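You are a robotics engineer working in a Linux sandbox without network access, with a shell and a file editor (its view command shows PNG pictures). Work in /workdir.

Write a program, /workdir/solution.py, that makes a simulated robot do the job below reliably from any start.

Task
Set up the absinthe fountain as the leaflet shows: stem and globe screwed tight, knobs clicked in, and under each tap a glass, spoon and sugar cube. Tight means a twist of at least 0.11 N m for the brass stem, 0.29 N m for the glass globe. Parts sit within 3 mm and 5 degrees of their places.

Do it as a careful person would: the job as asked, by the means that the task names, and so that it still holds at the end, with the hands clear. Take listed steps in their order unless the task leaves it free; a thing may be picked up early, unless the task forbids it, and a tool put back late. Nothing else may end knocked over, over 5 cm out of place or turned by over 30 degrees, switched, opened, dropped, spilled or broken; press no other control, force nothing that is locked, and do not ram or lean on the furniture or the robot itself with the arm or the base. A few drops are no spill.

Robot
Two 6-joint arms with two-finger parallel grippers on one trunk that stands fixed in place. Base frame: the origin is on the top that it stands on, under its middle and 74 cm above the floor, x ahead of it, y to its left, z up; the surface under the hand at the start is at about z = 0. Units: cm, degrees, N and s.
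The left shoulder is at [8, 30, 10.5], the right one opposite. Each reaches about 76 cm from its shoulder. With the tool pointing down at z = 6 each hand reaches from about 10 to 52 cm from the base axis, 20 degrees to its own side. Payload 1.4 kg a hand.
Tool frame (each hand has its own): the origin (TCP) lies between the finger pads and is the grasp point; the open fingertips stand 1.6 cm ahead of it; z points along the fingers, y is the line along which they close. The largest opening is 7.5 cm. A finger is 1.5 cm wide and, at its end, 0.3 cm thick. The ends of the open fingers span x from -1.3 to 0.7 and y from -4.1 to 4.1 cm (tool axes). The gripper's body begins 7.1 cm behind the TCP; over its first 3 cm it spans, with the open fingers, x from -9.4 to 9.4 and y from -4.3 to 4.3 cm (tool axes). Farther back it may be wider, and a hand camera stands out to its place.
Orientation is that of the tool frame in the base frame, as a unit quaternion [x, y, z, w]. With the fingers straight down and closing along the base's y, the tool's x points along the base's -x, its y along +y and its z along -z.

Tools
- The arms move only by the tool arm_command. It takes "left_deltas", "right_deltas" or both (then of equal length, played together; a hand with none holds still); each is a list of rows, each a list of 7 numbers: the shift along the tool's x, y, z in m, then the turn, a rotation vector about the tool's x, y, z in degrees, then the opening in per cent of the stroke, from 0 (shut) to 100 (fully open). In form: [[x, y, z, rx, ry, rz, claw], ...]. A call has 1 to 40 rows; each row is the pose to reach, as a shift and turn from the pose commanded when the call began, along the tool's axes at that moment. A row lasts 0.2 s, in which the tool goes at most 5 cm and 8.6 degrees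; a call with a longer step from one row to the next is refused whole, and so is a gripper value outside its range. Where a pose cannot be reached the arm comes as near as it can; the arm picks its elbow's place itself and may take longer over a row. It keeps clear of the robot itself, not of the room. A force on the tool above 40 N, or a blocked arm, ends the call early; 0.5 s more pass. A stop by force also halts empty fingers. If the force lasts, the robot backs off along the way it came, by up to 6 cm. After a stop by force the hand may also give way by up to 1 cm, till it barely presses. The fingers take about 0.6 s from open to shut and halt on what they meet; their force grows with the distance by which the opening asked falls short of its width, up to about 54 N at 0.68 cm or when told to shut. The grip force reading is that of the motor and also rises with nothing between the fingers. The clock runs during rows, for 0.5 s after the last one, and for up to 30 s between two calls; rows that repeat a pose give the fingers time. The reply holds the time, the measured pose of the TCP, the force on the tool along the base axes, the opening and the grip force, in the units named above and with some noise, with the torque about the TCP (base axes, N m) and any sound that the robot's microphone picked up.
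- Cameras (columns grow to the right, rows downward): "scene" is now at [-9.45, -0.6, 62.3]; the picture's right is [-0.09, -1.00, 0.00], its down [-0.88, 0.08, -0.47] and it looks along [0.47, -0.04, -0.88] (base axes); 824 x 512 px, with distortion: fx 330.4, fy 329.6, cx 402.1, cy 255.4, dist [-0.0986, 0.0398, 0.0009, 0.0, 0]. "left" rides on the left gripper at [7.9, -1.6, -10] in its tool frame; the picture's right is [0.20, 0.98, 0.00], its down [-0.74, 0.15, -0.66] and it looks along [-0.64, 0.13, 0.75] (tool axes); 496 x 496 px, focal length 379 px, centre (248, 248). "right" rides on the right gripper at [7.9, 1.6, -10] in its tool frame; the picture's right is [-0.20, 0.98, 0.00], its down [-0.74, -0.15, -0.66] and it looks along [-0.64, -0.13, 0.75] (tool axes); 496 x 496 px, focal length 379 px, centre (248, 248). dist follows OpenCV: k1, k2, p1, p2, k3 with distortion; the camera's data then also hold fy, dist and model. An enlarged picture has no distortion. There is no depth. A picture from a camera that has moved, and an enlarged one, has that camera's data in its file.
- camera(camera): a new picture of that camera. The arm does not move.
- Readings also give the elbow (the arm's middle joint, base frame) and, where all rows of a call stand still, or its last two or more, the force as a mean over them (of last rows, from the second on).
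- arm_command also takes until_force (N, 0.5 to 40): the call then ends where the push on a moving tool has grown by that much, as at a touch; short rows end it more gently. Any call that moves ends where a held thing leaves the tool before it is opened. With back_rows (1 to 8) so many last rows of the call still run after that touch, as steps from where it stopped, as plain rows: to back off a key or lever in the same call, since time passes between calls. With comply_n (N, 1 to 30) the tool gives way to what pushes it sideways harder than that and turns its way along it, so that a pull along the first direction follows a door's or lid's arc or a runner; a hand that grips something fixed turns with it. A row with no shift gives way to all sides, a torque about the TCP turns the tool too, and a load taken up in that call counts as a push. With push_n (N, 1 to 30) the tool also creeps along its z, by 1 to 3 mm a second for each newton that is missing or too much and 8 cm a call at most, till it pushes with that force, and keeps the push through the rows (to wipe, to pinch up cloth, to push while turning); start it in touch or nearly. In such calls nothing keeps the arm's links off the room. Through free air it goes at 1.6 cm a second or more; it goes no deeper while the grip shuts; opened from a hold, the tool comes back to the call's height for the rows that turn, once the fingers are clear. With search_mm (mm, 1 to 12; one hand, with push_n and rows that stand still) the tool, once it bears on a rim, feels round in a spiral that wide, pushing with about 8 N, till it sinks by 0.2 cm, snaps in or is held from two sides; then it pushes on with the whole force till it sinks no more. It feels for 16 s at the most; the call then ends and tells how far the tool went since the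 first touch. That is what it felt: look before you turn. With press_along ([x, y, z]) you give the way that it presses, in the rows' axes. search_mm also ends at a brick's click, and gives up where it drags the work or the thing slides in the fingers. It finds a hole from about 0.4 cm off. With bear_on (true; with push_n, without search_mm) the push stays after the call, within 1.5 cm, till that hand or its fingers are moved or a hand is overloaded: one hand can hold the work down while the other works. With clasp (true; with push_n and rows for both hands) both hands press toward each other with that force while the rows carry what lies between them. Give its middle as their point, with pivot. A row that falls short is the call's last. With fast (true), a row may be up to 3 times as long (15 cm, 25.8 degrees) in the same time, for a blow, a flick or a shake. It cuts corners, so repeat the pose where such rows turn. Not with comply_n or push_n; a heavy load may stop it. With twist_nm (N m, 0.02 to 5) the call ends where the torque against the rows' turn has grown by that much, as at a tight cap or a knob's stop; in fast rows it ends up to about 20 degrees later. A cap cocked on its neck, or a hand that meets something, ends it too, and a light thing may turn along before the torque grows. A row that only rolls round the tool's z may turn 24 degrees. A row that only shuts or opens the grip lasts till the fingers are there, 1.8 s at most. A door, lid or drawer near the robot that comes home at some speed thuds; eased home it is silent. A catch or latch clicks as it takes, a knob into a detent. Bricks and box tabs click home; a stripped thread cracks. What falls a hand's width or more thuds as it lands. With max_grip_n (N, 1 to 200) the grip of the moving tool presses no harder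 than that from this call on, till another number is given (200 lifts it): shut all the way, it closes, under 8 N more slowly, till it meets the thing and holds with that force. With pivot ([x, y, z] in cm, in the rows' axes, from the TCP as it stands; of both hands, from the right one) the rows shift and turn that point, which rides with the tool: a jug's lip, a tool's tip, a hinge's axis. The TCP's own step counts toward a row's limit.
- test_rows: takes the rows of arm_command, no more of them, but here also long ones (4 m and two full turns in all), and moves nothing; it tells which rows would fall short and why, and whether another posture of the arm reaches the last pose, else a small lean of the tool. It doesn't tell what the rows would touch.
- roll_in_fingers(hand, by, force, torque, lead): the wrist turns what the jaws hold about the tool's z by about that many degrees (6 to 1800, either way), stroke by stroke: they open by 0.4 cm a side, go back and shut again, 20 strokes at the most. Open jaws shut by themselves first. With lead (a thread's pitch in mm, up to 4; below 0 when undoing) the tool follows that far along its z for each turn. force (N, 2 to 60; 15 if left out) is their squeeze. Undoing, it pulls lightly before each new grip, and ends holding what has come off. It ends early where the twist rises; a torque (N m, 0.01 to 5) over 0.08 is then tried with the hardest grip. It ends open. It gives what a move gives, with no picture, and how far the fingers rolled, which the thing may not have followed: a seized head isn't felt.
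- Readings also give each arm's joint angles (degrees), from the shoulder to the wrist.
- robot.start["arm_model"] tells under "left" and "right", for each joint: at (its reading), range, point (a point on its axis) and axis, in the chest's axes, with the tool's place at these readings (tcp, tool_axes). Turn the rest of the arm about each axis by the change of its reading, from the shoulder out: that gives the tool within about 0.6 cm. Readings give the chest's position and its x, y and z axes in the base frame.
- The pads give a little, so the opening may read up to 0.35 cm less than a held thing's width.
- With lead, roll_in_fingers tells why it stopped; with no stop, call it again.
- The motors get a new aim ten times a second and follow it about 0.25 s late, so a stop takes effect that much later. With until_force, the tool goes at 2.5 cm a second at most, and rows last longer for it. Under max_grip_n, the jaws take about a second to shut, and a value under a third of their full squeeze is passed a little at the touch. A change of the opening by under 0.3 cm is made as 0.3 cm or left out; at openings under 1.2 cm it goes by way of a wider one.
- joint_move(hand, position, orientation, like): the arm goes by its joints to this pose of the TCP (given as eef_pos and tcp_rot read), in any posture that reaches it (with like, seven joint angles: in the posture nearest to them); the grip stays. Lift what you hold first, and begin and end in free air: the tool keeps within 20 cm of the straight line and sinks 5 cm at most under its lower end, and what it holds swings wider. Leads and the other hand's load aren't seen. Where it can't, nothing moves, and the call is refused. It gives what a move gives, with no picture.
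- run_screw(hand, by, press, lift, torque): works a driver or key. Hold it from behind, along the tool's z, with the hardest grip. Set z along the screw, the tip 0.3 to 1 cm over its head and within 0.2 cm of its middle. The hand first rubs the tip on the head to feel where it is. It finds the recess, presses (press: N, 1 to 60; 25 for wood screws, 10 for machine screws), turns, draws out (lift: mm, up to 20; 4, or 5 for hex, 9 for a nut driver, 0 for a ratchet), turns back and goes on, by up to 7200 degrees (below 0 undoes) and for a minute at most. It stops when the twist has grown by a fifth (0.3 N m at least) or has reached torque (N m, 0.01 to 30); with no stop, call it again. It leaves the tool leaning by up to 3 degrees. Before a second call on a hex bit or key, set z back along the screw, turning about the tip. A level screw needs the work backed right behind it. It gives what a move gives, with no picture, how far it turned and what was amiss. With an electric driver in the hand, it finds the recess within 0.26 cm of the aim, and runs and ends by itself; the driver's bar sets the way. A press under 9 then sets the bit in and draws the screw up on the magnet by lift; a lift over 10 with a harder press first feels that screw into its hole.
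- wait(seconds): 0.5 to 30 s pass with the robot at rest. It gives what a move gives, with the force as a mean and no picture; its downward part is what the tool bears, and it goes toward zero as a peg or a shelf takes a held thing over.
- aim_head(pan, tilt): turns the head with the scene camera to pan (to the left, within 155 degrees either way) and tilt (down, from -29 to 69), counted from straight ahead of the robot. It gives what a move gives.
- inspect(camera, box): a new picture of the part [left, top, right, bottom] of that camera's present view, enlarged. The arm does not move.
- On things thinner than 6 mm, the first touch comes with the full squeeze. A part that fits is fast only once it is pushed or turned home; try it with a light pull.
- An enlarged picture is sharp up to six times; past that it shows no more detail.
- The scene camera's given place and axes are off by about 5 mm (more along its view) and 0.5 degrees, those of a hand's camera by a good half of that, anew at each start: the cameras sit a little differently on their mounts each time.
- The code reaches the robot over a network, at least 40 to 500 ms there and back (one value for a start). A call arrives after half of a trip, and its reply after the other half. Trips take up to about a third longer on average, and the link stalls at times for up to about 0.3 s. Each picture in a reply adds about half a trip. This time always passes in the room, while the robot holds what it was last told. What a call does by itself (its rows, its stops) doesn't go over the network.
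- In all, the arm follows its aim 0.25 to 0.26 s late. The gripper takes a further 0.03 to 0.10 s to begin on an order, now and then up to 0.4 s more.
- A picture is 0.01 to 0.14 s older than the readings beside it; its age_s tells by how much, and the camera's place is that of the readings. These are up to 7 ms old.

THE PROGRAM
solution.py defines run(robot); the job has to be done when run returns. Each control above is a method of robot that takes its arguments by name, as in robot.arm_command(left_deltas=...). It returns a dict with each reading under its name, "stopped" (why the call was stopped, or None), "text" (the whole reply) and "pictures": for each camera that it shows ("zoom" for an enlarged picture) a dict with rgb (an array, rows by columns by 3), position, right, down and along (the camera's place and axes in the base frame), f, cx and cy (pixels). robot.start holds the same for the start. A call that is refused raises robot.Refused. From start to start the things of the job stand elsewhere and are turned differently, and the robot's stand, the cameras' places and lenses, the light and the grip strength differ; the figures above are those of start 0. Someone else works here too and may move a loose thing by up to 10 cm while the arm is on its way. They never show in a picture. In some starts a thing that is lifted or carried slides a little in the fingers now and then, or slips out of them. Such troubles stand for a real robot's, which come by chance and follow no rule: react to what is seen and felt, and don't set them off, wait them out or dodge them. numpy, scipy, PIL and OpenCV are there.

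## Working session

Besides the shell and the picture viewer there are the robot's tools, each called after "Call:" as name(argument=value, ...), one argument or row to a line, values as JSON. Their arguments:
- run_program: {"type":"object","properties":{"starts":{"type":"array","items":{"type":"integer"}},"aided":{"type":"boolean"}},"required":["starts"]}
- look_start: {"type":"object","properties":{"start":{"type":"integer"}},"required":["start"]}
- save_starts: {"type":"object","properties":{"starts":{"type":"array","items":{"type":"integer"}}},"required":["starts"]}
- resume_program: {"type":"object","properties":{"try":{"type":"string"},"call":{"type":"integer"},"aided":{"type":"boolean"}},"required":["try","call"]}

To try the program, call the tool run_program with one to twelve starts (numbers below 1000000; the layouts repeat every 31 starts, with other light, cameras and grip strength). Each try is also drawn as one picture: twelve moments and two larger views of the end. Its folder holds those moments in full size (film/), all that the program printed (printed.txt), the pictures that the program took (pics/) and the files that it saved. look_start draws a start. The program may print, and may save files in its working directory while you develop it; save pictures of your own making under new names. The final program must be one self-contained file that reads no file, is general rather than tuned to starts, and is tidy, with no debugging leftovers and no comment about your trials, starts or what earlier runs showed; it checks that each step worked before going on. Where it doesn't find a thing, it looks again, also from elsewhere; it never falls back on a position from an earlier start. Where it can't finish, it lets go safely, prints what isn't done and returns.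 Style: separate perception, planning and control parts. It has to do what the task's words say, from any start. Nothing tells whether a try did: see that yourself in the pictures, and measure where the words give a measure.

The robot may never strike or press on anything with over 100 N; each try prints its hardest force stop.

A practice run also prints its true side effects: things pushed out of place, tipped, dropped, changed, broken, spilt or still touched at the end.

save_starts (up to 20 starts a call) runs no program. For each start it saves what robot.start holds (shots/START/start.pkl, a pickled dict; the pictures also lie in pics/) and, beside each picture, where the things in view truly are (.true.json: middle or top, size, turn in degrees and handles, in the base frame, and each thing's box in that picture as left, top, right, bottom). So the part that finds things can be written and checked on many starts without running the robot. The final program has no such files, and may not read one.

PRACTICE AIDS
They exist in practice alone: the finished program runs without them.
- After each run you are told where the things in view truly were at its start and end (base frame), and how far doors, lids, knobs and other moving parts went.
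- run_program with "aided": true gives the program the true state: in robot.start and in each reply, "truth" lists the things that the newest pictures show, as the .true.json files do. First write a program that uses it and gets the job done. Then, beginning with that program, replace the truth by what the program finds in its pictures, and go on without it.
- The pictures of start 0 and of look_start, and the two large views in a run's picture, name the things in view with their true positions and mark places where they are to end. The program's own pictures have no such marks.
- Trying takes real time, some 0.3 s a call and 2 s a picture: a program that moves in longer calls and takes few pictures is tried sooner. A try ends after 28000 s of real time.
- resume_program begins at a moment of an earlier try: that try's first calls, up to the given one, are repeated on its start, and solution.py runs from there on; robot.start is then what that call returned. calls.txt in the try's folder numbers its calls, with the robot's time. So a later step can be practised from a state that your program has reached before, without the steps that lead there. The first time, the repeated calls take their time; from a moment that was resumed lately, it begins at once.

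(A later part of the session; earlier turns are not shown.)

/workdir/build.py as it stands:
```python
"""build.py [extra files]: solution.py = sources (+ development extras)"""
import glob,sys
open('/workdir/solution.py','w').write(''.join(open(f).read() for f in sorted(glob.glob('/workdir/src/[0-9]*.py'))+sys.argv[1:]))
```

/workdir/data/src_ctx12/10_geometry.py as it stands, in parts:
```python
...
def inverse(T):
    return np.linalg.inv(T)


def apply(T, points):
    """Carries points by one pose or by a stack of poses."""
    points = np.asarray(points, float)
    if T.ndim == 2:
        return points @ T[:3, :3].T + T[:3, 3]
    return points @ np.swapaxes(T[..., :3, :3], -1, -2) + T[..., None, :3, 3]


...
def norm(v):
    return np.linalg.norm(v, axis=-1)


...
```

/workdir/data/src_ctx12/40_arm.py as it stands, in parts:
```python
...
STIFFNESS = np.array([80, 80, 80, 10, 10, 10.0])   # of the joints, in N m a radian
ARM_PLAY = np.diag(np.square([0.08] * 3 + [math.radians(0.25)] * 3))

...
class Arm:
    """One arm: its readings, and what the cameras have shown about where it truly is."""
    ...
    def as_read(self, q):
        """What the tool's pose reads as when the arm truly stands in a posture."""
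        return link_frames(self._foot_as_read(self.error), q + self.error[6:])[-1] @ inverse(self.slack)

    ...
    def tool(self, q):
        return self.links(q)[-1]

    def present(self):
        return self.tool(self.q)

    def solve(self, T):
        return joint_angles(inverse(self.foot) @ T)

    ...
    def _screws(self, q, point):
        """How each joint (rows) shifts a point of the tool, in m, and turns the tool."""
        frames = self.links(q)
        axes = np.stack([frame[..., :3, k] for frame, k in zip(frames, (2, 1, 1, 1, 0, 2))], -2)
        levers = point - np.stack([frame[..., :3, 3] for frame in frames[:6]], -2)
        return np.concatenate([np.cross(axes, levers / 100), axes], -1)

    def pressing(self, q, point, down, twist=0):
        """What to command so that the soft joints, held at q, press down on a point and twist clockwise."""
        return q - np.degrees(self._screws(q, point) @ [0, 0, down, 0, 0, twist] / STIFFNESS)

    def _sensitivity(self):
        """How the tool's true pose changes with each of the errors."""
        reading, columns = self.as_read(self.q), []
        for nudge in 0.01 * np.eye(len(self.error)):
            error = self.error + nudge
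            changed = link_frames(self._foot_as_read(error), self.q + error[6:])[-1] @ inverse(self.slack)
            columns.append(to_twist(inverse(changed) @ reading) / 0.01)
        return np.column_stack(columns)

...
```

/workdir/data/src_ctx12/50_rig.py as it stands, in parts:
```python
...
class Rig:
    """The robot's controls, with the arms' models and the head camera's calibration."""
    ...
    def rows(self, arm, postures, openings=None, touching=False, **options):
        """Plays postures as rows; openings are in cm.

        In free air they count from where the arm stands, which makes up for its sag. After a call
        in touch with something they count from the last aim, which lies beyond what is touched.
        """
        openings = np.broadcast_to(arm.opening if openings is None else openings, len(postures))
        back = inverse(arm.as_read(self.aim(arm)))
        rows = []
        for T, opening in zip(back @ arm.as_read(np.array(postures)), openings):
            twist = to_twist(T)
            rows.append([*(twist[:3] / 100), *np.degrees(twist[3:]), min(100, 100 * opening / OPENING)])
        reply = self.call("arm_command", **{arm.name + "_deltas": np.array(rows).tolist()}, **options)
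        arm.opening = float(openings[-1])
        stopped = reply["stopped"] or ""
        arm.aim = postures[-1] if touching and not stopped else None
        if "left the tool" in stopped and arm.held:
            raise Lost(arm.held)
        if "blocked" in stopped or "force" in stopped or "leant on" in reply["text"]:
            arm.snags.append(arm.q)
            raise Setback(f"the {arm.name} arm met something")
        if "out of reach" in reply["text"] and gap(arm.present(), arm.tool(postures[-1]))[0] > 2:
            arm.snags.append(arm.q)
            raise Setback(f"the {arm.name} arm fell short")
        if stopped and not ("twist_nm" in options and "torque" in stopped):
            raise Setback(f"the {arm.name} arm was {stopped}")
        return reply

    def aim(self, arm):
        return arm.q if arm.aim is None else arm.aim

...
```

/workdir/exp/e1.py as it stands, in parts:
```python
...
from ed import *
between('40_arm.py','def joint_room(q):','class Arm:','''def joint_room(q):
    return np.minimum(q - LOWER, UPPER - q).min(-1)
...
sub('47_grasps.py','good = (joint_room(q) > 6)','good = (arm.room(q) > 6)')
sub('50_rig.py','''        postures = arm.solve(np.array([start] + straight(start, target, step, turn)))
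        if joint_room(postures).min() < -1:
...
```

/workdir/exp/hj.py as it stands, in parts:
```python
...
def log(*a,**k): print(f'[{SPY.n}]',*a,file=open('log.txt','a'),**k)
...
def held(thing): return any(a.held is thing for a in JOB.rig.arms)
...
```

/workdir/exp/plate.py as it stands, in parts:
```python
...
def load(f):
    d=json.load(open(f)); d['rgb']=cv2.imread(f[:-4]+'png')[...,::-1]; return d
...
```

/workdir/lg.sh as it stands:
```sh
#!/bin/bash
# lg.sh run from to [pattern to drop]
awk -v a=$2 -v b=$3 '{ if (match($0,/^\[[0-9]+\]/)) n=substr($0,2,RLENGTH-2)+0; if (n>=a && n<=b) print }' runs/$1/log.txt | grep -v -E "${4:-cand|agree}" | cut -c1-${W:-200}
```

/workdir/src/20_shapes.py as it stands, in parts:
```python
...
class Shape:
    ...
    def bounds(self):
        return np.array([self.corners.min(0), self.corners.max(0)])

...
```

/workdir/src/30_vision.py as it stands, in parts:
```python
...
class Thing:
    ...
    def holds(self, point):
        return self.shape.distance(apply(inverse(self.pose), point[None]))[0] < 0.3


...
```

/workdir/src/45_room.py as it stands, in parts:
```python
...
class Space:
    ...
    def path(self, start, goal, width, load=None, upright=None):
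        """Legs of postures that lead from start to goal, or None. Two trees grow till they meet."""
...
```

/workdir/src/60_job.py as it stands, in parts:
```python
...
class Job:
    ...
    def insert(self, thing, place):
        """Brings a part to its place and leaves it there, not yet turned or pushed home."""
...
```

Call:
resume_program(
  try="056_start25",
  call=130,
)

```text
start 25: the program ran to its end; ended at 356 s after 44 calls; force stops 0; side effects: fountain stem is still touched; picture: runs/057_start25/film.png
truly, at the start (base frame, cm): marble base middle [22.8, 9.9, 2.6], turned -11.0 degrees; brass crossarm middle [23.7, -14.1, 1.5], turned -94.0 degrees; brass lid middle [46.4, 28.9, 1.9], turned 74.0 degrees; absinthe glass middle [31.3, 24.3, 5.0], turned 76.0 degrees; slotted spoon middle [34.6, -10.2, 1.7], turned 20.0 degrees; sugar cube middle [46.9, 14.3, 1.2], turned -100.0 degrees; absinthe glass middle [33.3, 43.8, 5.0], turned 85.0 degrees; slotted spoon middle [40.1, -8.3, 1.7], turned 20.0 degrees; sugar cube middle [46.5, 9.9, 1.2], turned -90.0 degrees; brass stem middle [33.9, -36.5, 1.5], turned -128.0 degrees; green tap knob middle [48.0, -1.3, 0.9], turned -89.0 degrees; green tap knob middle [17.1, -10.6, 0.9], turned 126.0 degrees; glass globe middle [20.2, 41.1, 5.6], turned -83.0 degrees; small wooden block middle [40.5, -21.5, 1.0], turned 0.0 degrees; sugar dish middle [46.7, 12.1, 0.4], turned -95.0 degrees; spoon rest middle [36.9, -8.0, 0.8], turned -70.0 degrees
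truly, at the end (base frame, cm): marble base middle [22.7, 10.0, 2.6], turned -11.0 degrees; brass crossarm middle [23.7, -14.1, 1.5], turned -94.0 degrees; brass lid middle [46.4, 28.9, 1.9], turned 74.0 degrees; absinthe glass middle [31.3, 24.3, 5.0], turned 76.0 degrees; sugar cube middle [46.9, 14.3, 1.2], turned -100.0 degrees; absinthe glass middle [33.3, 43.8, 5.0], turned 85.0 degrees; sugar cube middle [46.5, 9.9, 1.2], turned -90.0 degrees; brass stem middle [22.7, 10.1, 13.8], turned -176.0 degrees; green tap knob middle [17.1, -10.6, 0.9], turned 126.0 degrees; glass globe middle [20.2, 41.1, 5.6], turned -83.0 degrees; sugar dish middle [46.7, 12.1, 0.4], turned -95.0 degrees; small wooden block middle [40.5, -21.5, 1.0], turned 0.0 degrees; fountain leaflet middle [64.5, 3.1, 13.3], turned -90.0 degrees
CRASH   File "solution.py", line 2823, in insert
    hands.feel_in(arm, goal, 0.75, 0.25)
    ~~~~~~~~~~~~~^^^^^^^^^^^^^^^^^^^^^^^
  File "solution.py", line 3119, in _feel
    def _feel(s,*a,**k): raise KeyboardInterrupt if False else Exception('stop here')
                         ^^^^^^^^^^^^^^^^^^^^^^^^^^^^^^^^^^^^^^^^^^^^^^^^^^^^^^^^^^^^
Exception: stop here


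END calls 174 real 43s cpu 9s sim None
```

```bash
cd /workdir; W=260 ./lg.sh 057_start25 143 200 'cand|agree|park|REVIEW' | awk 'NF>1' | head -50
```

```text
[143]       rows 2 off [-0.06 -0.02 -0.07] dq [ 0.1  0.1  0.1 -0.1  0.  -0. ] F [-1.7, -0.9, -0.2] M [-0.02, 0.02, 0.0] held None None q [ 40.  22. 114.  63.  22. -47.]
[144]       rows 2 off [ 0.04  0.01 -0.01] dq [ 0.   0.1 -0.1 -0.   0.1  0. ] F [-0.3, -0.1, 0.2] M [0.09, 0.02, 0.03] held None None q [ 40.  22. 114.  63.  22. -47.]
[144]    width 2.45
[145]       rows 5 off [ 0.07  0.19 -0.7 ] dq [-0.1  0.9  0.2 -1.3 -0.6 -0.1] F [0.5, -0.4, -2.2] M [-0.03, -0.04, 0.01] held [ 29.85 -28.98   3.23] 90.0 q [ 40.  21. 112.  67.  21. -47.]
[146]       rows 2 off [-0.02  0.11 -0.08] dq [ 0.  -0.2  0.2 -0.4 -0.4 -0.1] F [0.1, -0.2, -2.6] M [0.05, 0.0, 0.01] held [ 29.78 -29.06   3.83] 90.0 q [ 40.  20. 111.  68.  21. -47.]
[148]    fit 0.1s stem 0.81 mv 0.09,0.3;
[148]    fit 0.3s stem 0.88/0.81 mv 0.07,0.7; tool [-0.02 -0.01 -0.01 -0.02 -0.08  0.08]
[148]     revise stem 0.84 seen 1.00   w 2.45
[148] carry right goal[22.6 10.2  4.4]
[149]       rows 33 off [-0.14 -0.81 -1.06] dq [-0.   0.5 -0.8  4.2  0.4 -0.8] F [0.8, 1.1, -1.8] M [-0.05, -0.06, 0.0] held [22.4   8.93  5.58] 3.9 q [ 67.  -3. 125.   2.  -2.  -2.]
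[149] line_up right goal[22.6 10.2  4.4] 1.15 
[153]    fit 0.1s stem 0.81 mv 0.27,1.4;
[153]    fit 0.4s base 0.83/0.81 mv 0.01,0.1; stem 0.47/0.81 mv 0.34,1.9; tool [ 0.06 -0.05  0.09 -0.01  0.22  0.08]
[153]     revise stem 0.71 seen 0.95   w 2.45
[154]       rows 7 off [-0.11 -0.03 -0.38] dq [ 0.1  0.3  0.3 -0.1  0.1  0.3] F [0.3, 1.1, -2.3] M [-0.04, -0.03, 0.0] held [22.47 10.15  5.13] 0.5 q [ 67.  -4. 129.  -8.  -2.  -1.]
[155]       rows 2 off [-0.1  -0.05 -0.26] dq [0.1 0.1 0.2 0.  0.  0.1] F [1.2, 2.1, -0.6] M [-0.09, 0.03, 0.08] held [22.5  10.12  5.25] 0.4 q [ 67.  -4. 129.  -8.  -2.  -1.]
[156]       rows 2 off [-0.08 -0.03 -0.09] dq [-0.  -0.   0.1  0.  -0.2  0.1] F [0.8, 0.9, -1.8] M [-0.05, 0.01, 0.04] held [22.52 10.18  5.42] 0.2 q [ 67.  -4. 129.  -8.  -3.  -1.]
[157]       rows 2 off [-0.04 -0.05 -0.04] dq [-0.  -0.1  0.2 -0.1 -0.2  0.1] F [-0.3, 0.0, -0.7] M [-0.04, 0.05, 0.01] held [22.57 10.17  5.47] 0.1 q [ 67.  -4. 129.  -8.  -3.  -1.]
[158]       rows 2 off [-0.02 -0.04  0.01] dq [-0.  -0.1  0.1 -0.  -0.1 -0.1] F [0.2, 0.6, -2.5] M [0.03, -0.02, 0.02] held [22.61 10.18  5.51] 0.1 q [ 67.  -4. 129.  -8.  -3.  -2.]
[160]    fit 0.1s stem 0.81 mv 0.31,1.5;
[160]     revise stem 0.82 seen 0.65   w 2.45
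[160]    fit 0.5s base 0.86/0.87 mv 0.01,0.1; stem 0.48/0.82 mv 0.13,0.2; tool [ 0.07  0.11  0.05 -0.02  0.07 -0.03]
[160]     revise stem 0.70 seen 1.13   w 2.45
[161]       rows 4 off [0.01 0.07 0.12] dq [ 0.1 -0.  -0.  -0.2  0.2 -0.1] F [-0.7, -0.3, -3.7] M [0.02, -0.03, 0.02] held [22.68 10.31  5.64] 0.3 q [ 67.  -4. 129.  -8.  -2.  -2.]
[162]       rows 2 off [-0.04  0.    0.05] dq [ 0.1 -0.  -0.1  0.2  0.   0. ] F [-1.0, 1.1, -1.6] M [0.01, 0.0, -0.05] held [22.59 10.22  5.56] 0.2 q [ 67.  -4. 129.  -7.  -3.  -1.]
[163]       rows 2 off [-0.03 -0.01  0.06] dq [ 0.  -0.1 -0.1  0.3  0.   0. ] F [0.6, -0.1, -2.5] M [-0.04, -0.03, 0.02] held [22.6  10.21  5.57] 0.2 q [ 67.  -4. 129.  -7.  -3.  -1.]
[164]       rows 2 off [ 0.05 -0.03  0.07] dq [-0.1 -0.1 -0.1  0.2 -0.1  0.1] F [0.0, 0.1, -1.3] M [-0.02, -0.02, -0.03] held [22.67 10.19  5.58] 0.1 q [ 66.  -4. 129.  -7.  -3.  -1.]
[165]       rows 2 off [0.03 0.11 0.23] dq [ 0.1 -0.1 -0.1 -0.3  0.1 -0.1] F [1.6, 2.5, -2.5] M [0.08, 0.02, 0.01] held [22.7  10.38  5.75] 0.4 q [ 67.  -4. 129.  -8.  -2.  -2.]
[167]    fit 0.1s stem 0.82 mv 0.16,0.8;
[167]    fit 0.4s base 0.87/0.00 mv 0.00,0.0; stem 0.49/0.82 mv 0.11,0.1; tool [-0.03  0.01  0.02  0.02  0.08 -0.04]
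[167]     revise stem 0.69 seen 1.14   w 2.45
[168]       rows 4 off [0.05 0.03 0.07] dq [ 0.  -0.1  0.4 -0.8  0.2 -0. ] F [0.1, -0.4, -2.0] M [0.03, 0.01, 0.0] held [22.72 10.31  5.6 ] 0.4 q [ 67.  -4. 129.  -8.  -2.  -2.]
[169]       rows 2 off [ 0.02 -0.12 -0.18] dq [-0.1 -0.   0.3 -0.1  0.   0.1] F [-1.3, -3.7, -3.1] M [0.08, -0.01, -0.01] held [22.64 10.08  5.34] 0.3 q [ 66.  -4. 129.  -7.  -3.  -1.]
[170]       rows 2 off [-0.03 -0.02  0.05] dq [ 0.  -0.  -0.3  0.6  0.   0.1] F [-0.3, -0.6, -2.5] M [0.05, 0.0, 0.01] held [22.58 10.16  5.56] 0.4 q [ 67.  -4. 128.  -6.  -3.  -1.]
[171]       rows 2 off [-0.01  0.08  0.12] dq [-0.   0.1 -0.3  0.3 -0.2  0. ] F [-0.4, -1.3, -2.2] M [-0.02, 0.0, -0.03] held [22.6  10.3   5.64] 0.1 q [ 66.  -4. 128.  -7.  -3.  -1.]
[172]       rows 2 off [0.03 0.06 0.1 ] dq [-0.   0.1 -0.3  0.3 -0.1 -0.2] F [0.6, 0.6, -0.4] M [-0.02, 0.04, 0.0] held [22.66 10.27  5.62] 0.2 q [ 66.  -4. 128.  -7.  -3.  -2.]
[174]    fit 0.1s stem 0.82 mv 0.13,0.7;
[174]    fit 0.5s base 0.86/0.88 mv 0.00,0.0; stem 0.49/0.81 mv 0.05,0.1; tool [ 0.03  0.01  0.05  0.02  0.08 -0.02]
[174]     revise stem 0.69 seen 1.11   w 2.45
[174] Traceback (most recent call last):
  File "solution.py", line 3111, in run
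  File "solution.py", line 2675, in run
  File "solution.py", line 3052, in f
  File "solution.py", line 2785, in fill
    arm = self.insert(thing, place)
  File "solution.py", line 2823, in insert
    hands.feel_in(arm, goal, 0.75, 0.25)
  File "solution.py", line 3119, in _feel
    def _feel(s,*a,**k): raise KeyboardInterrupt if False else Exception('stop here')
Exception: stop here
```

```bash
cd /workdir; cat >> exp/hj.py <<'E'
_rows0=Rig.rows
def _rows(s,arm,postures,openings=None,touching=False,**k):
    free=arm.aim is None and not touching; q0=arm.q; r=_rows0(s,arm,postures,openings,touching,**k)
    if free:
        pickle.dump((SPY.n,arm.name,arm.held and arm.held.kind,arm.held and apply(arm.held.frame.pose,arm.held.shape.bounds.mean(0)),q0,np.array(postures),arm.q,r[arm.name+'_contact_force']),open('moves.pkl','ab'))
        off=arm.present()[:3,3]-arm.tool(postures[-1])[:3,3]
        if norm(off)>1: log('      OFF',off,'dq',(arm.q-postures[-1]).round(1),arm.held and arm.held.kind)
    return r
Rig.rows=_rows
E
python build.py exp/hj.py
```

```text
(no output)
```

Call:
run_program(
  starts=[23,25,26,55],
  aided=true,
)

```text
start 23: the program ran to its end; ended at 1573 s after 790 calls; force stops 0; side effects: none; picture: runs/058_start23/film.png
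truly, at the start (base frame, cm): marble base middle [26.9, -19.6, 2.6], turned -75.0 degrees; brass lid middle [40.2, 19.2, 1.9], turned -41.0 degrees; absinthe glass middle [23.2, 3.2, 5.0], turned -101.0 degrees; slotted spoon middle [42.8, -27.4, 1.7], turned 4.0 degrees; sugar cube middle [44.3, -10.4, 1.2], turned -85.0 degrees; absinthe glass middle [19.0, 20.5, 5.0], turned -69.0 degrees; slotted spoon middle [48.6, -27.0, 1.7], turned 4.0 degrees; sugar cube middle [45.1, -14.7, 1.2], turned -75.0 degrees; brass stem middle [50.0, -44.4, 1.5], turned 75.0 degrees; green tap knob middle [20.5, -58.7, 0.9], turned 152.0 degrees; green tap knob middle [31.1, -41.8, 0.9], turned 83.0 degrees; glass globe middle [34.3, 3.5, 5.6], turned 72.0 degrees; spoon rest middle [45.6, -25.9, 0.8], turned -86.0 degrees; cocktail pick middle [37.5, 41.0, 6.9], turned 90.0 degrees; cocktail pick middle [41.5, 41.0, 6.9], turned 90.0 degrees; cocktail pick middle [33.5, 41.0, 6.9], turned 90.0 degrees
truly, at the end (base frame, cm): marble base middle [26.9, -19.5, 2.6], turned -75.0 degrees; brass crossarm middle [27.0, -19.5, 17.7], turned 105.0 degrees; brass lid middle [26.9, -19.6, 31.5], turned -38.0 degrees; absinthe glass middle [29.5, -29.0, 7.1], turned -144.0 degrees; slotted spoon middle [31.8, -28.4, 12.3], turned 105.0 degrees; sugar cube middle [29.4, -29.0, 13.2], turned -166.0 degrees; absinthe glass middle [24.5, -10.0, 7.1], turned -126.0 degrees; slotted spoon middle [26.8, -9.4, 12.3], turned 105.0 degrees; sugar cube middle [24.4, -10.0, 13.2], turned -75.0 degrees; brass stem middle [26.9, -19.5, 12.2], turned -105.0 degrees; green tap knob middle [28.9, -26.8, 19.0], turned -143.0 degrees; green tap knob middle [25.1, -12.3, 19.0], turned -115.0 degrees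; glass globe middle [26.9, -19.5, 24.8], turned 17.0 degrees
stem@171 glass@215 glass@257 spoon@296 spoon@331 cube@362 cube@405 crossarm@438 knob@525 [622] examine glass
[628]   -> True [0.07 0.13] [-0.05 -0.05 -0.05]t0
[628] examine spoon
[635]   -> True [0.07 0.31] [-0.06 -0.05  0.03]0.0t0
knob@635 globe@757 [788] examine lid
[788]   -> True [0.08 0.26] [-0.1   0.03 -0.15]t0
lid@788 The fountain is set up.

END calls 790 real 1398s cpu 296s sim None

start 25: the program ran to its end; ended at 1776 s after 848 calls; force stops 0; side effects: none; picture: runs/058_start25/film.png
truly, at the start (base frame, cm): marble base middle [22.8, 9.9, 2.6], turned -11.0 degrees; brass crossarm middle [23.7, -14.1, 1.5], turned -94.0 degrees; brass lid middle [46.4, 28.9, 1.9], turned 74.0 degrees; absinthe glass middle [31.3, 24.3, 5.0], turned 76.0 degrees; slotted spoon middle [34.6, -10.2, 1.7], turned 20.0 degrees; sugar cube middle [46.9, 14.3, 1.2], turned -100.0 degrees; absinthe glass middle [33.3, 43.8, 5.0], turned 85.0 degrees; slotted spoon middle [40.1, -8.3, 1.7], turned 20.0 degrees; sugar cube middle [46.5, 9.9, 1.2], turned -90.0 degrees; brass stem middle [33.9, -36.5, 1.5], turned -128.0 degrees; green tap knob middle [48.0, -1.3, 0.9], turned -89.0 degrees; green tap knob middle [17.1, -10.6, 0.9], turned 126.0 degrees; glass globe middle [20.2, 41.1, 5.6], turned -83.0 degrees; small wooden block middle [40.5, -21.5, 1.0], turned 0.0 degrees; sugar dish middle [46.7, 12.1, 0.4], turned -95.0 degrees; spoon rest middle [36.9, -8.0, 0.8], turned -70.0 degrees
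truly, at the end (base frame, cm): marble base middle [22.9, 9.9, 2.6], turned -11.0 degrees; brass crossarm middle [22.9, 9.9, 17.7], turned -11.0 degrees; brass lid middle [22.9, 9.8, 31.5], turned 19.0 degrees; absinthe glass middle [13.3, 11.8, 7.1], turned 68.0 degrees; slotted spoon middle [13.8, 14.2, 12.3], turned 169.0 degrees; absinthe glass middle [32.4, 8.1, 7.1], turned -6.0 degrees; slotted spoon middle [32.9, 10.3, 12.3], turned 169.0 degrees; sugar cube middle [13.2, 11.8, 13.2], turned -102.0 degrees; brass stem middle [22.9, 9.9, 12.2], turned -111.0 degrees; green tap knob middle [15.5, 11.4, 19.0], turned -109.0 degrees; glass globe middle [22.9, 9.9, 24.8], turned 140.0 degrees
stem@175 Setback: the glass is not where it was
[195]   ^ at fill>insert>bring>take>reach
[195] look again ['glass']
[203] still missing []
glass@236 glass@266 Setback: a straight move is out of reach
[283]   ^ at fill>insert>line_up>glide>line
spoon@338 spoon@375 cube@409 cube@436 crossarm@476 knob@522 [597] examine crossarm
[603]   -> False [0.06 2.05] [ 0.    0.   -0.05]-2.0t0
knob@603 [622] examine spoon
[629]   -> True [0.15 0.21] [0.06 0.07 0.03]0.0t0
crossarm@629 Setback: the globe did not go in
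[662]   ^ at fill>insert>feel_in
globe@806 [833] examine glass
[840]   -> True [0.09 0.1 ] [ 0.13 -0.05 -0.05]t0
[840] examine spoon
[846]   -> True [0.14 0.12] [0.06 0.07 0.03]0.0t0
lid@846 The fountain is set up.

END calls 848 real 1610s cpu 353s sim None

start 26: the program ran to its end; ended at 1827 s after 887 calls; force stops 0; side effects: none; picture: runs/058_start26/film.png
truly, at the start (base frame, cm): marble base middle [16.3, 1.3, 2.6], turned -105.0 degrees; brass crossarm middle [43.8, -49.2, 1.5], turned 37.0 degrees; brass lid middle [40.3, 27.0, 1.9], turned -112.0 degrees; absinthe glass middle [15.3, 23.1, 5.0], turned -24.0 degrees; slotted spoon middle [36.8, -19.2, 1.7], turned 5.0 degrees; sugar cube middle [42.0, -1.3, 1.2], turned -108.0 degrees; absinthe glass middle [27.4, 25.1, 5.0], turned 100.0 degrees; slotted spoon middle [42.6, -18.7, 1.7], turned 5.0 degrees; sugar cube middle [41.0, -5.6, 1.2], turned -98.0 degrees; brass stem middle [29.3, -35.5, 1.5], turned 80.0 degrees; green tap knob middle [18.9, -17.4, 0.9], turned -79.0 degrees; green tap knob middle [13.6, -22.5, 0.9], turned -167.0 degrees; glass globe middle [37.4, 12.9, 5.6], turned 107.0 degrees; small wooden block middle [40.5, -31.5, 1.0], turned 0.0 degrees; spoon rest middle [39.6, -17.6, 0.8], turned -85.0 degrees; pick block middle [33.5, 51.0, 1.3], turned 0.0 degrees
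truly, at the end (base frame, cm): marble base middle [16.4, 1.3, 2.6], turned -106.0 degrees; brass crossarm middle [16.4, 1.3, 17.7], turned -106.0 degrees; brass lid middle [16.4, 1.3, 31.5], turned -179.0 degrees; absinthe glass middle [13.8, -8.1, 7.1], turned -41.0 degrees; slotted spoon middle [21.3, 10.0, 12.3], turned 74.0 degrees; sugar cube middle [19.0, 10.7, 13.2], turned -106.0 degrees; absinthe glass middle [18.9, 10.7, 7.1], turned 7.0 degrees; slotted spoon middle [16.2, -8.8, 12.3], turned 74.0 degrees; sugar cube middle [13.8, -8.2, 13.2], turned -106.0 degrees; brass stem middle [16.4, 1.3, 12.2], turned -98.0 degrees; green tap knob middle [18.4, 8.5, 19.0], turned -66.0 degrees; green tap knob middle [14.3, -6.0, 19.0], turned 42.0 degrees; glass globe middle [16.4, 1.3, 24.8], turned 76.0 degrees
stem@191 glass@230 glass@280 spoon@307 spoon@339 cube@371 cube@402 crossarm@447 knob@555 [623] examine crossarm
[630]   -> False [0.04 3.51] [-0.1  -0.03 -0.05]4.0t0
knob@630 crossarm@654 Setback: the globe is not where it was
[659]   ^ at fill>insert>bring>take>reach
[659] look again ['globe']
[668] still missing []
Setback: the globe is not where it was
[672]   ^ at fill>insert>bring>take>reach
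[672] look again ['globe']
[706] still missing []
globe@858 lid@885 The fountain is set up.

END calls 887 real 1573s cpu 353s sim None

start 55: the program ran to its end; ended at 2330 s after 1104 calls; force stops 0; side effects: none; picture: runs/058_start55/film.png
truly, at the start (base frame, cm): marble base middle [31.5, 22.0, 2.6], turned -90.0 degrees; brass crossarm middle [41.8, -20.8, 1.5], turned -17.0 degrees; brass lid middle [19.4, 30.4, 1.9], turned 107.0 degrees; absinthe glass middle [37.9, 63.9, 5.0], turned -94.0 degrees; slotted spoon middle [42.4, 15.2, 1.7], turned 5.0 degrees; sugar cube middle [42.6, 33.0, 1.2], turned -88.0 degrees; absinthe glass middle [15.6, 52.4, 5.0], turned -78.0 degrees; slotted spoon middle [48.2, 15.6, 1.7], turned 5.0 degrees; sugar cube middle [43.1, 28.6, 1.2], turned -78.0 degrees; brass stem middle [16.8, -3.8, 1.5], turned 154.0 degrees; green tap knob middle [55.0, -6.7, 0.9], turned 174.0 degrees; green tap knob middle [13.9, 15.5, 0.9], turned -122.0 degrees; glass globe middle [37.8, 44.6, 5.6], turned -14.0 degrees; sugar dish middle [42.9, 30.8, 0.4], turned -83.0 degrees; spoon rest middle [45.2, 16.7, 0.8], turned -85.0 degrees; fountain leaflet middle [63.5, 20.1, 13.3], turned -86.0 degrees
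truly, at the end (base frame, cm): marble base middle [31.3, 21.9, 2.6], turned -89.0 degrees; brass crossarm middle [31.2, 21.9, 17.7], turned 91.0 degrees; brass lid middle [31.3, 21.8, 31.5], turned 102.0 degrees; absinthe glass middle [31.4, 12.1, 7.1], turned 165.0 degrees; slotted spoon middle [29.0, 12.0, 12.3], turned -89.0 degrees; sugar cube middle [31.5, 12.1, 13.2], turned 91.0 degrees; absinthe glass middle [31.2, 31.7, 7.1], turned -149.0 degrees; slotted spoon middle [28.6, 31.7, 12.3], turned -89.0 degrees; sugar cube middle [30.9, 31.7, 13.2], turned 1.0 degrees; brass stem middle [31.3, 21.9, 12.2], turned -109.0 degrees; green tap knob middle [31.4, 14.4, 19.0], turned -60.0 degrees; green tap knob middle [31.1, 29.4, 19.0], turned 134.0 degrees; glass globe middle [31.3, 21.9, 24.8], turned -87.0 degrees
stem@179 glass@239 glass@272 spoon@301 spoon@358 [389] examine spoon
[395]   -> True [0.21 0.09] [ 0.04 -0.    0.03]0.0t0
[395] examine cube
[402]   -> False [0.25 1.47] [0.   0.13 0.03]0.0t0
Setback: the cube is not quite in its place
[402]   ^ at fill
Setback: the cube is not where it was
[407]   ^ at fill>insert>bring>take>reach
[407] look again ['cube']
[420] still missing []
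[454] examine cube
[460]   -> False [0.83 1.92] [-0.6   0.18  0.03]1.0t0
[460] examine cube
[467]   -> False [0.25 1.51] [0.   0.13 0.03]0.0t0
Setback: the cube is not quite in its place
[467]   ^ at fill
[494] examine spoon
[501]   -> True [0.17 0.31] [ 0.04 -0.05  0.03]0.0t0
[501] examine cube
[508]   -> False [0.2  0.56] [ 0.1  -0.03  0.03]-1.0t0
[508] examine cube
[515]   -> False [0.23 1.39] [0.   0.13 0.03]0.0t0
Setback: the cube is not quite in its place
[515]   ^ at fill
[543] examine spoon
[550]   -> True [0.14 0.48] [ 0.04 -0.05  0.03]0.0t0
[550] examine cube
[557]   -> False [0.2  0.94] [ 0.2  -0.03  0.03]0.0t0
Setback: the cube is not quite in its place
[557]   ^ at fill
[581] examine spoon
[588]   -> True [0.17 0.32] [ 0.04 -0.05  0.03]0.0t0
cube@588 cube@613 [655] examine spoon
[661]   -> True [0.21 2.3 ] [0.14 0.09 0.03]2.0t0
crossarm@661 [751] examine spoon
[757]   -> True [0.21 2.23] [0.14 0.09 0.03]2.0t0
knob@757 knob@812 Setback: the right arm met something
[919]   ^ at fill>screw>tighten>ease>_rows>rows
[922] examine spoon
[928]   -> False [0.35 1.78] [0.15 0.29 0.03]2.0t0
[928] examine globe
[934]   -> False [0.13 0.49] [ 0.    0.   -0.05]t0
spoon@967 [994] examine cube
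[1001]   -> False [0.33 4.94] [-0.2  -0.03  0.03]-3.0t0
globe@1001 cube@1037 [1095] examine cube
[1102]   -> True [0.2  1.04] [0.01 0.23 0.03]0.0t0
lid@1102 The fountain is set up.

END calls 1104 real 2026s cpu 459s sim None
```

```bash
cd /workdir; cat > exp/sag.py <<'E'
import sys,glob; sys.path.insert(0,'/workdir/exp')
from world import *
arm=Arm('left',1); D=collections.defaultdict(list)
for f in glob.glob(f'/workdir/runs/{sys.argv[1]}_*/moves.pkl'):
    with open(f,'rb') as h:
        while True:
            try: n,name,kind,com,q0,ps,q1,F=pickle.load(h)
            except EOFError: break
            if len(ps)>=8 and np.abs(ps[-1]-ps[-2]).max()<1e-6: D[kind].append((f.split('/')[-2],n,com,q0,ps[-1],q1,F))
def model(q0,qt,com,w):
    def sag(q): return q-arm.pressing(q,apply(arm.tool(q),com),-w)   # true - commanded
    c0=q0-sag(q0); T=arm.tool(c0)@inverse(arm.tool(q0))@arm.tool(qt); c=arm.solve(T); return c+sag(qt)
for kind,L in D.items():
    out=[]
    for w in (0,0.5,1,1.5,2,2.5,3,4):
        e=np.array([arm.tool(q1)[:3,3]-arm.tool(model(q0,qt,np.array([-3,0,-10.]) if com is None else com,w))[:3,3] for _,n,com,q0,qt,q1,F in L])
        out.append((w,np.sqrt((e**2).sum(1).mean()).round(2),norm(e).max().round(2)))
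        if w==0: m=e.mean(0).round(2)
    print(kind,len(L),'Fz %.1f'%np.mean([l[-1][2] for l in L]),'mean',m,*[f'{w}:{a}/{b}' for w,a,b in out])
L=D[None]; e=np.array([arm.tool(l[5])[:3,3]-arm.tool(l[4])[:3,3] for l in L]); print(np.percentile(norm(e),[50,90,99]),e.std(0)); print(np.array([l[5]-l[4] for l in L]).std(0))
for i in np.argsort(-norm(e))[:8]: print(L[i][:2],e[i].round(2),(L[i][5]-L[i][4]).round(1),(L[i][4]-L[i][3]).round())
E
./py exp/sag.py 058
```

```text
None 267 Fz -0.1 mean [ 0.08 -0.01  0.06] 0:0.44/1.11 0.5:0.44/1.34 1:0.51/1.66 1.5:0.63/2.02 2:0.79/2.51 2.5:0.96/3.07 3:1.14/3.64 4:1.51/4.79
stem 5 Fz -1.4 mean [ 0.02 -0.24 -0.69] 0:1.13/1.85 0.5:0.83/1.38 1:0.55/0.95 1.5:0.35/0.64 2:0.38/0.64 2.5:0.61/0.96 3:0.9/1.39 4:1.51/2.33
glass 8 Fz -1.1 mean [ 0.06  0.17 -0.11] 0:0.43/0.68 0.5:0.34/0.52 1:0.29/0.42 1.5:0.3/0.45 2:0.37/0.56 2.5:0.47/0.7 3:0.58/0.85 4:0.84/1.17
spoon 10 Fz -0.3 mean [0.07 0.06 0.32] 0:0.48/0.84 0.5:0.42/0.67 1:0.41/0.7 1.5:0.46/0.77 2:0.56/0.87 2.5:0.68/1.12 3:0.81/1.45 4:1.1/2.14
cube 9 Fz 0.5 mean [0.09 0.01 0.22] 0:0.3/0.38 0.5:0.33/0.43 1:0.36/0.48 1.5:0.4/0.53 2:0.44/0.58 2.5:0.49/0.63 3:0.54/0.68 4:0.64/0.86
crossarm 4 Fz -1.2 mean [-0.05 -0.24 -0.46] 0:0.71/0.9 0.5:0.52/0.64 1:0.34/0.4 1.5:0.23/0.29 2:0.28/0.33 2.5:0.43/0.49 3:0.62/0.74 4:1.02/1.25
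knob 12 Fz 0.1 mean [-0.   -0.09  0.25] 0:0.36/0.62 0.5:0.47/1.07 1:0.63/1.55 1.5:0.82/2.04 2:1.02/2.54 2.5:1.22/3.03 3:1.42/3.52 4:1.84/4.51
globe 5 Fz -2.9 mean [-0.38  0.06 -0.2 ] 0:1.04/1.38 0.5:0.85/1.23 1:0.68/1.08 1.5:0.52/0.93 2:0.4/0.79 2.5:0.37/0.66 3:0.43/0.57 4:0.73/1.03
lid 5 Fz -0.1 mean [0.03 0.2  0.15] 0:0.45/0.61 0.5:0.44/0.82 1:0.55/1.05 1.5:0.73/1.3 2:0.94/1.55 2.5:1.16/1.81 3:1.39/2.07 4:1.86/2.58
[0.34 0.67 0.99] [0.23 0.2  0.3 ]
[0.61 0.51 0.75 0.57 0.5  0.61]
('058_start26', 662) [ 0.74  0.64 -0.52] [ 1.4  0.3  0.8 -0.3 -0.3 -0.9] [-48. -35. -33. -14.  15.   9.]
('058_start55', 362) [0.81 0.02 0.72] [-0.1  0.3 -2.   0.4 -0.5 -0.4] [-2. 47. 16. 75. 12. 75.]
('058_start55', 405) [0.73 0.05 0.74] [ 0.1  0.1 -1.8  0.4  0.3  0.2] [  6.  48.  16.  77. -12. -89.]
('058_start55', 104) [ 0.21 -0.44  0.83] [-0.4 -1.3  0.4  0.5  0.4 -0.4] [-11.  22. -55.  73. -40. -39.]
('058_start26', 657) [0.2  0.28 0.89] [ 0.2 -0.3 -0.9  0.   0.5  0.4] [ 49.  35.  33.  14. -15. -10.]
('058_start55', 197) [ 0.65 -0.53  0.4 ] [-0.8 -0.  -0.8  0.5  0.7 -0.1] [ 40.  39. -40. -19. -24. -76.]
('058_start26', 480) [0.84 0.1  0.38] [ 0.7  0.3 -1.5  0.6 -0.4  0.9] [ -40.   57.   14.   65.   28. -101.]
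('058_start55', 1003) [0.3  0.48 0.66] [ 0.3  0.2 -0.9 -0.7  0.6  0.5] [ 47.  30.  41.   9. -36. -20.]
```

```bash
cd /workdir; W=250 ./lg.sh 058_start55 358 470 'cand|agree|park|REVIEW|stem \[|glass \[|revise (stem|glass)' | awk 'NF>1' | head -100
```

```text
[358]    fit 1.1s base 0.85/0.85 mv 0.04,0.2; stem 0.00/0.82 mv 0.06,0.2; glass 0.00/0.68 mv 0.06,0.2; glass 0.41/0.00 mv 0.07,0.2; spoon 0.00/0.69 mv 0.13,0.2; spoon 0.74/0.00 mv 0.13,0.5; tool [-0.11 -0.02  0.09  0.03 -0.12  0.03]
[358]     revise spoon 0.70 seen 0.92 MOVED 0.01,0.0 est-true [ 0.1   0.   -0.03]
[358]     revise spoon 0.75 seen 0.14 MOVED 0.00,0.0 est-true [-0.06  0.08 -0.02]
        spoon [ 0.05 -0.09  0.  ]0.4 TRUE [ 0.04 -0.    0.03]0.0t0
        spoon [ 0.13 -0.01  0.  ]0.5 TRUE [ 0.04 -0.05  0.03]0.0t0
[358] == PLACE cube cpu 128
[361] take cube[43.5 28.5  1.2] left tilt 12 at [0.  0.3 2.4]
[361] reach cube[43.5 28.5  1.2] left tilt 12 at [0.  0.3 2.4] 
[362]       OFF [0.81 0.02 0.72] dq [-0.1  0.3 -2.   0.4 -0.5 -0.4] None
[364]    fit 0.3s cube 0.66/0.68 mv 0.06,0.7; tool [ 0.02 -0.06  0.13  0.16  0.22  0.07]
[371]    width 1.57
[374]    fit 0.1s cube 0.75 mv 0.18,2.9;
[374]    fit 0.1s cube 0.00/0.75 mv 0.19,2.9; tool [ 0.  0.  0.  0. -0. -0.]
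[374]     revise cube 0.76 seen 0.79  est-true [0.15 0.18 0.18] w 1.57
[374] carry left goal[31.4 31.7 12.4]
[375] line_up left goal[31.4 31.7 12.4] 0.70 
[377]    fit 0.1s cube 0.53 mv 0.27,1.2;
[377]     revise cube 0.56 seen 0.74  est-true [ 0.03 -0.05  0.04] w 1.57
[377]    fit 0.7s base 0.66/0.83 mv 0.02,0.4; stem 0.76/0.61 mv 0.04,0.4; spoon 0.72/0.68 mv 0.14,0.5; cube 0.67/0.56 mv 0.33,2.4; tool [ 0.13  0.11  0.02  0.36  0.08 -0.1 ]
[377]     revise cube 0.61 seen 1.44  est-true [ 0.01  0.09 -0.04] w 1.57
[384]    fit 0.1s cube 0.62 mv 0.26,1.2;
[384]    fit 0.7s base 0.62/0.82 mv 0.01,0.0; stem 0.78/0.54 mv 0.01,0.0; spoon 0.73/0.63 mv 0.01,0.0; cube 0.61/0.65 mv 0.33,2.1; tool [ 0.03  0.03  0.04  0.33  0.05 -0.  ]
[384]     revise cube 0.63 seen 1.46  est-true [0.03 0.08 0.  ] w 1.57
[384] lower left goal[31.4 31.7 12.3] 0.10
[385] let_go left
[389]    fit 1.6s base 0.78/0.83 mv 0.03,0.2; stem 0.72/0.57 mv 0.08,0.2; glass 0.68/0.00 mv 0.08,0.2; glass 0.64/0.58 mv 0.05,0.2; spoon 0.77/0.00 mv 0.08,0.3; spoon 0.72/0.63 mv 0.06,0.2; cube 0.52/0.00 mv 0.12,0.6; tool [ 0.02 -0.   -0.03  0.26 -0
[389]     revise spoon 0.78 seen 1.00 MOVED 0.13,0.1 est-true [ 0.27  0.05 -0.02]
[389]     revise spoon 0.69 seen 1.46 MOVED 0.05,0.1 est-true [ 0.05  0.13 -0.02]
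[389]     revise cube 0.38 seen 1.96 MOVED 0.01,0.0 est-true [ 0.04  0.04 -0.03]
[389] examine spoon
[389] close_views spoon[29.5 12.  12.3] 
[391]    fit 0.3s base 0.84 mv 0.01,0.1; stem 0.69 mv 0.01,0.1; glass 0.58 mv 0.04,0.0; glass 0.00 mv 0.00,0.1; spoon 0.00 mv 0.01,0.1; cube 0.00 mv 0.01,0.1; tool [ 0.06  0.06 -0.16 -0.24 -0.08 -0.26]
[394]    fit 0.6s base 0.81 mv 0.01,0.0; stem 0.56 mv 0.02,0.0; glass 0.54 mv 0.01,0.1; glass 0.48 mv 0.00,0.0; spoon 0.69 mv 0.01,0.1; cube 0.47 mv 0.02,0.1; tool [-0.07  0.02 -0.14 -0.22 -0.21 -0.1 ]
[395]    fit 1.0s base 0.81/0.79 mv 0.01,0.0; stem 0.00/0.64 mv 0.00,0.1; glass 0.68/0.69 mv 0.01,0.0; glass 0.00/0.00 mv 0.00,0.0; spoon 0.00/0.00 mv 0.01,0.0; cube 0.00/0.00 mv 0.01,0.0; spoon 0.73/0.71 mv 0.05,0.5;
[395]     revise spoon 0.73 seen 2.00 MOVED 0.01,0.0 est-true [ 0.2  -0.04 -0.04]
[395]   -> True [0.21 0.09] [ 0.04 -0.    0.03]0.0t0
[395] examine cube
[395] close_views cube[31.3 31.6 13.2] 
[398]    fit 0.7s base 0.88 mv 0.00,0.1; stem 0.78 mv 0.01,0.1; glass 0.00 mv 0.01,0.1; glass 0.66 mv 0.02,0.1; spoon 0.00 mv 0.02,0.1; spoon 0.64 mv 0.03,0.1; tool [ 0.04 -0.18 -0.09  0.12 -0.01  0.12]
[401]    fit 0.4s base 0.85 mv 0.00,0.0; stem 0.84 mv 0.01,0.0; glass 0.00 mv 0.00,0.0; glass 0.73 mv 0.00,0.0; spoon 0.00 mv 0.01,0.0; spoon 0.70 mv 0.02,0.0; tool [ 0.1   0.02 -0.09  0.29  0.06 -0.02]
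[402]    fit 0.9s base 0.00/0.00 mv 0.01,0.1; stem 0.80/0.00 mv 0.01,0.1; glass 0.00/0.00 mv 0.02,0.1; glass 0.76/0.82 mv 0.01,0.2; spoon 0.00/0.00 mv 0.02,0.1; spoon 0.73/0.74 mv 0.03,0.1; cube 0.73/0.71 mv 0.08,1.0;
[402]     revise cube 0.73 seen 2.00 MOVED 0.02,0.1 est-true [-0.02  0.02 -0.03]
[402]   -> False [0.25 1.47] [0.   0.13 0.03]0.0t0
        spoon [ 0.01 -0.21  0.01]0.1 TRUE [ 0.04 -0.    0.03]0.0t0
        spoon [ 0.14 -0.09  0.01]0.3 TRUE [ 0.04 -0.05  0.03]0.0t0
        cube! [0.05 0.14 0.01]1.5 TRUE [0.   0.13 0.03]0.0t0
[402]   ^ at fill
[402] SETBACK the cube is not quite in its place
[402] == PLACE cube cpu 142
[404] take cube[43.3 33.1  0.8] left tilt 12 at [-0.3  0.   2.4]
[404] reach cube[43.3 33.1  0.8] left tilt 12 at [-0.3  0.   2.4] 
[405]       OFF [0.73 0.05 0.74] dq [ 0.1  0.1 -1.8  0.4  0.3  0.2] None
[407]    fit 0.4s cube 0.00/0.00 mv 0.00,0.0; tool [-0.  0.  0.  0.  0.  0.]
[407]   ^ at fill>insert>bring>take>reach
[407] SETBACK the cube is not where it was
[407] == PLACE cube cpu 143
[407] look again ['cube']
[409]     revise cube 0.28 seen 0.68  
[409]     revise cube 0.00 seen 0.00  
[409]     revise cube 0.35 seen 0.79  
[409]     revise cube 0.00 seen 0.00  
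[409] rise left 
[411] rise right 
[413]     revise cube 0.00 seen 0.00  
[413]     revise cube 0.28 seen 0.70  
[414]     revise cube 0.40 seen 0.67  
[414]     revise cube 0.00 seen 0.00  
[414]     revise cube 0.28 seen 0.70  
[414]     revise cube 0.40 seen 0.67  
[414] measure cube[43.6 30.   1.2]
[417]    fit 0.6s cube 0.68/0.66 mv 0.06,0.8; tool [-0.1  -0.1   0.05  0.37 -0.06  0.08]
[420]    fit 0.3s cube 0.69/0.60 mv 0.06,0.9; tool [-0.09 -0.04  0.04  0.05 -0.04 -0.16]
[420] still missing []
[421] take cube[43.7 30.   1.2] left tilt 34 at [-0.  -0.7  2.2]
[421] reach cube[43.7 30.   1.2] left tilt 34 at [-0.  -0.7  2.2] 
[426]    fit 0.5s cube 0.71/0.58 mv 0.07,0.2; tool [-0.   -0.07  0.03  0.07  0.12  0.04]
[433]    width 1.56
[436]    fit 0.1s cube 0.63 mv 0.16,0.0;
[436]    fit 0.2s cube 0.63/0.65 mv 0.11,0.2; tool [ 0.04 -0.03 -0.04  0.01  0.01  0.06]
[436]     revise cube 0.66 seen 1.19  est-true [0.07 0.   0.14] w 1.56
[436] carry left goal[31.8 12.  12.3]
[438] line_up left goal[31.8 12.  12.3] 0.70 
[440]    fit 0.1s cube 0.56 mv 0.14,2.1;
[440]    fit 1.2s base 0.72/0.86 mv 0.02,0.2; stem 0.72/0.69 mv 0.02,0.3; spoon 0.70/0.55 mv 0.06,0.5; cube 0.00/0.55 mv 0.31,2.2; tool [ 0.17 -0.08  0.05 -0.02  0.12 -0.12]
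[440]     revise cube 0.52 seen 1.08 MOVED 0.38,8.2 est-true [0.11 0.55 0.27] w 1.53
[445]    fit 0.0s cube 0.00 mv 0.00,0.0;
[445]     revise cube 0.00 seen 0.00  est-true [0.1  0.68 0.33] w 1.53
[445]    fit 1.1s base 0.73/0.00 mv 0.01,0.0; stem 0.74/0.84 mv 0.01,0.1; spoon 0.63/0.56 mv 0.02,0.1; cube 0.00/0.00 mv 0.15,0.4; tool [ 0.1  -0.1   0.01 -0.14  0.33  0.12]
[445]     revise cube 0.16 seen 0.59  est-true [0.03 0.7  0.36] w 1.53
[445] lower left goal[31.8 12.  12.4] 0.10
[450] let_go left
[452]       OFF [-0.43  0.15 -0.95] dq [-0.4  0.3  1.4 -0.2 -1.  -0.3] None
[454]    fit 1.9s base 0.78/0.87 mv 0.06,0.1; stem 0.68/0.81 mv 0.05,0.1; glass 0.68/0.67 mv 0.07,0.2; glass 0.64/0.00 mv 0.08,0.1; spoon 0.70/0.50 mv 0.27,2.3; spoon 0.73/0.00 mv 0.05,0.1; cube 0.00/0.41 mv 0.31,0.5; cube 0.59/0.00 mv 0.06,1.1; tool
[454]     revise spoon 0.64 seen 1.40 MOVED 0.06,0.3 est-true [0.14 0.   0.04]
[454]     revise spoon 0.75 seen 0.55 MOVED 0.04,0.2 est-true [ 0.06  0.11 -0.02]
[454]     revise cube 0.61 seen 1.57 MOVED 0.28,2.3 est-true [ 0.01  0.02 -0.02]
[454]     revise cube 0.60 seen 0.37 MOVED 0.04,0.7 est-true [-0.03  0.11 -0.02]
[454] examine cube
[454] close_views cube[31.6 11.7 13.2] 
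[456]    fit 0.6s base 0.87 mv 0.01,0.1; stem 0.76 mv 0.00,0.1; glass 0.52 mv 0.02,0.0; glass 0.00 mv 0.00,0.1; spoon 0.72 mv 0.03,0.1; spoon 0.00 mv 0.01,0.1; cube 0.00 mv 0.01,0.1; tool [-0.04  0.   -0.15 -0.18 -0.11 -0.08]
```

```bash
cd /workdir; cat > /tmp/e6.py <<'E'
import sys; sys.path.insert(0,'exp'); from ed import *
sub('40_arm.py','''        levers = point - np.stack(''','''        levers = point[..., None, :] - np.stack(''')
sub('40_arm.py','''    def _sensitivity(self):''','''    def bearing(self, q):
        """What to command so that the soft joints stand at q under the weight of what the hand holds."""
        if not self.held:
            return q
        middle = apply(self.held.frame.pose, self.held.shape.bounds.mean(0))
        return self.pressing(q, (self.tool(q) @ [*middle, 1])[..., :3], -WEIGHTS.get(self.held.kind, 0))

    def _sensitivity(self):''')
sub('40_arm.py','''ARM_PLAY = ''','''WEIGHTS = {"stem": 1.7, "glass": 1.1, "crossarm": 1.6, "globe": 2.6}   # in N; the other parts are light
ARM_PLAY = ''')
sub('50_rig.py','''        back = inverse(arm.as_read(self.aim(arm)))
        rows = []
        for T, opening in zip(back @ arm.as_read(np.array(postures)), openings):
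''','''        start, *aims = arm.as_read(arm.bearing(np.array([self.aim(arm), *postures])))
        rows = []
        for T, opening in zip(inverse(start) @ aims, openings):
''')
E
python /tmp/e6.py; R=runs/058_start55; python - <<E
import cv2,numpy as np
R='$R'
ims=[cv2.imread(f'{R}/fits/{n}.jpg') for n in ('0377','0395','0440','0445')]
w=max(i.shape[1] for i in ims)
cv2.imwrite('t.png',np.vstack([np.pad(i,((0,0),(0,w-i.shape[1]),(0,0))) for i in ims]))
E
ls $R/pics | awk '$1>="480" && $1<="545"' | grep png | tr '\n' ' '
```

```text
480_zoom.png 481_left.png 484_zoom.png 485_left.png 489_zoom.png 490_left.png 499_zoom.png 500_left.png 502_left.png 503_zoom.png 505_left.png 506_zoom.png 509_right.png 510_zoom.png 512_right.png 513_zoom.png 517_zoom.png 518_left.png 525_zoom.png 526_left.png 527_zoom.png 528_left.png 534_zoom.png 535_left.png 540_zoom.png 541_left.png 544_right.png 
```

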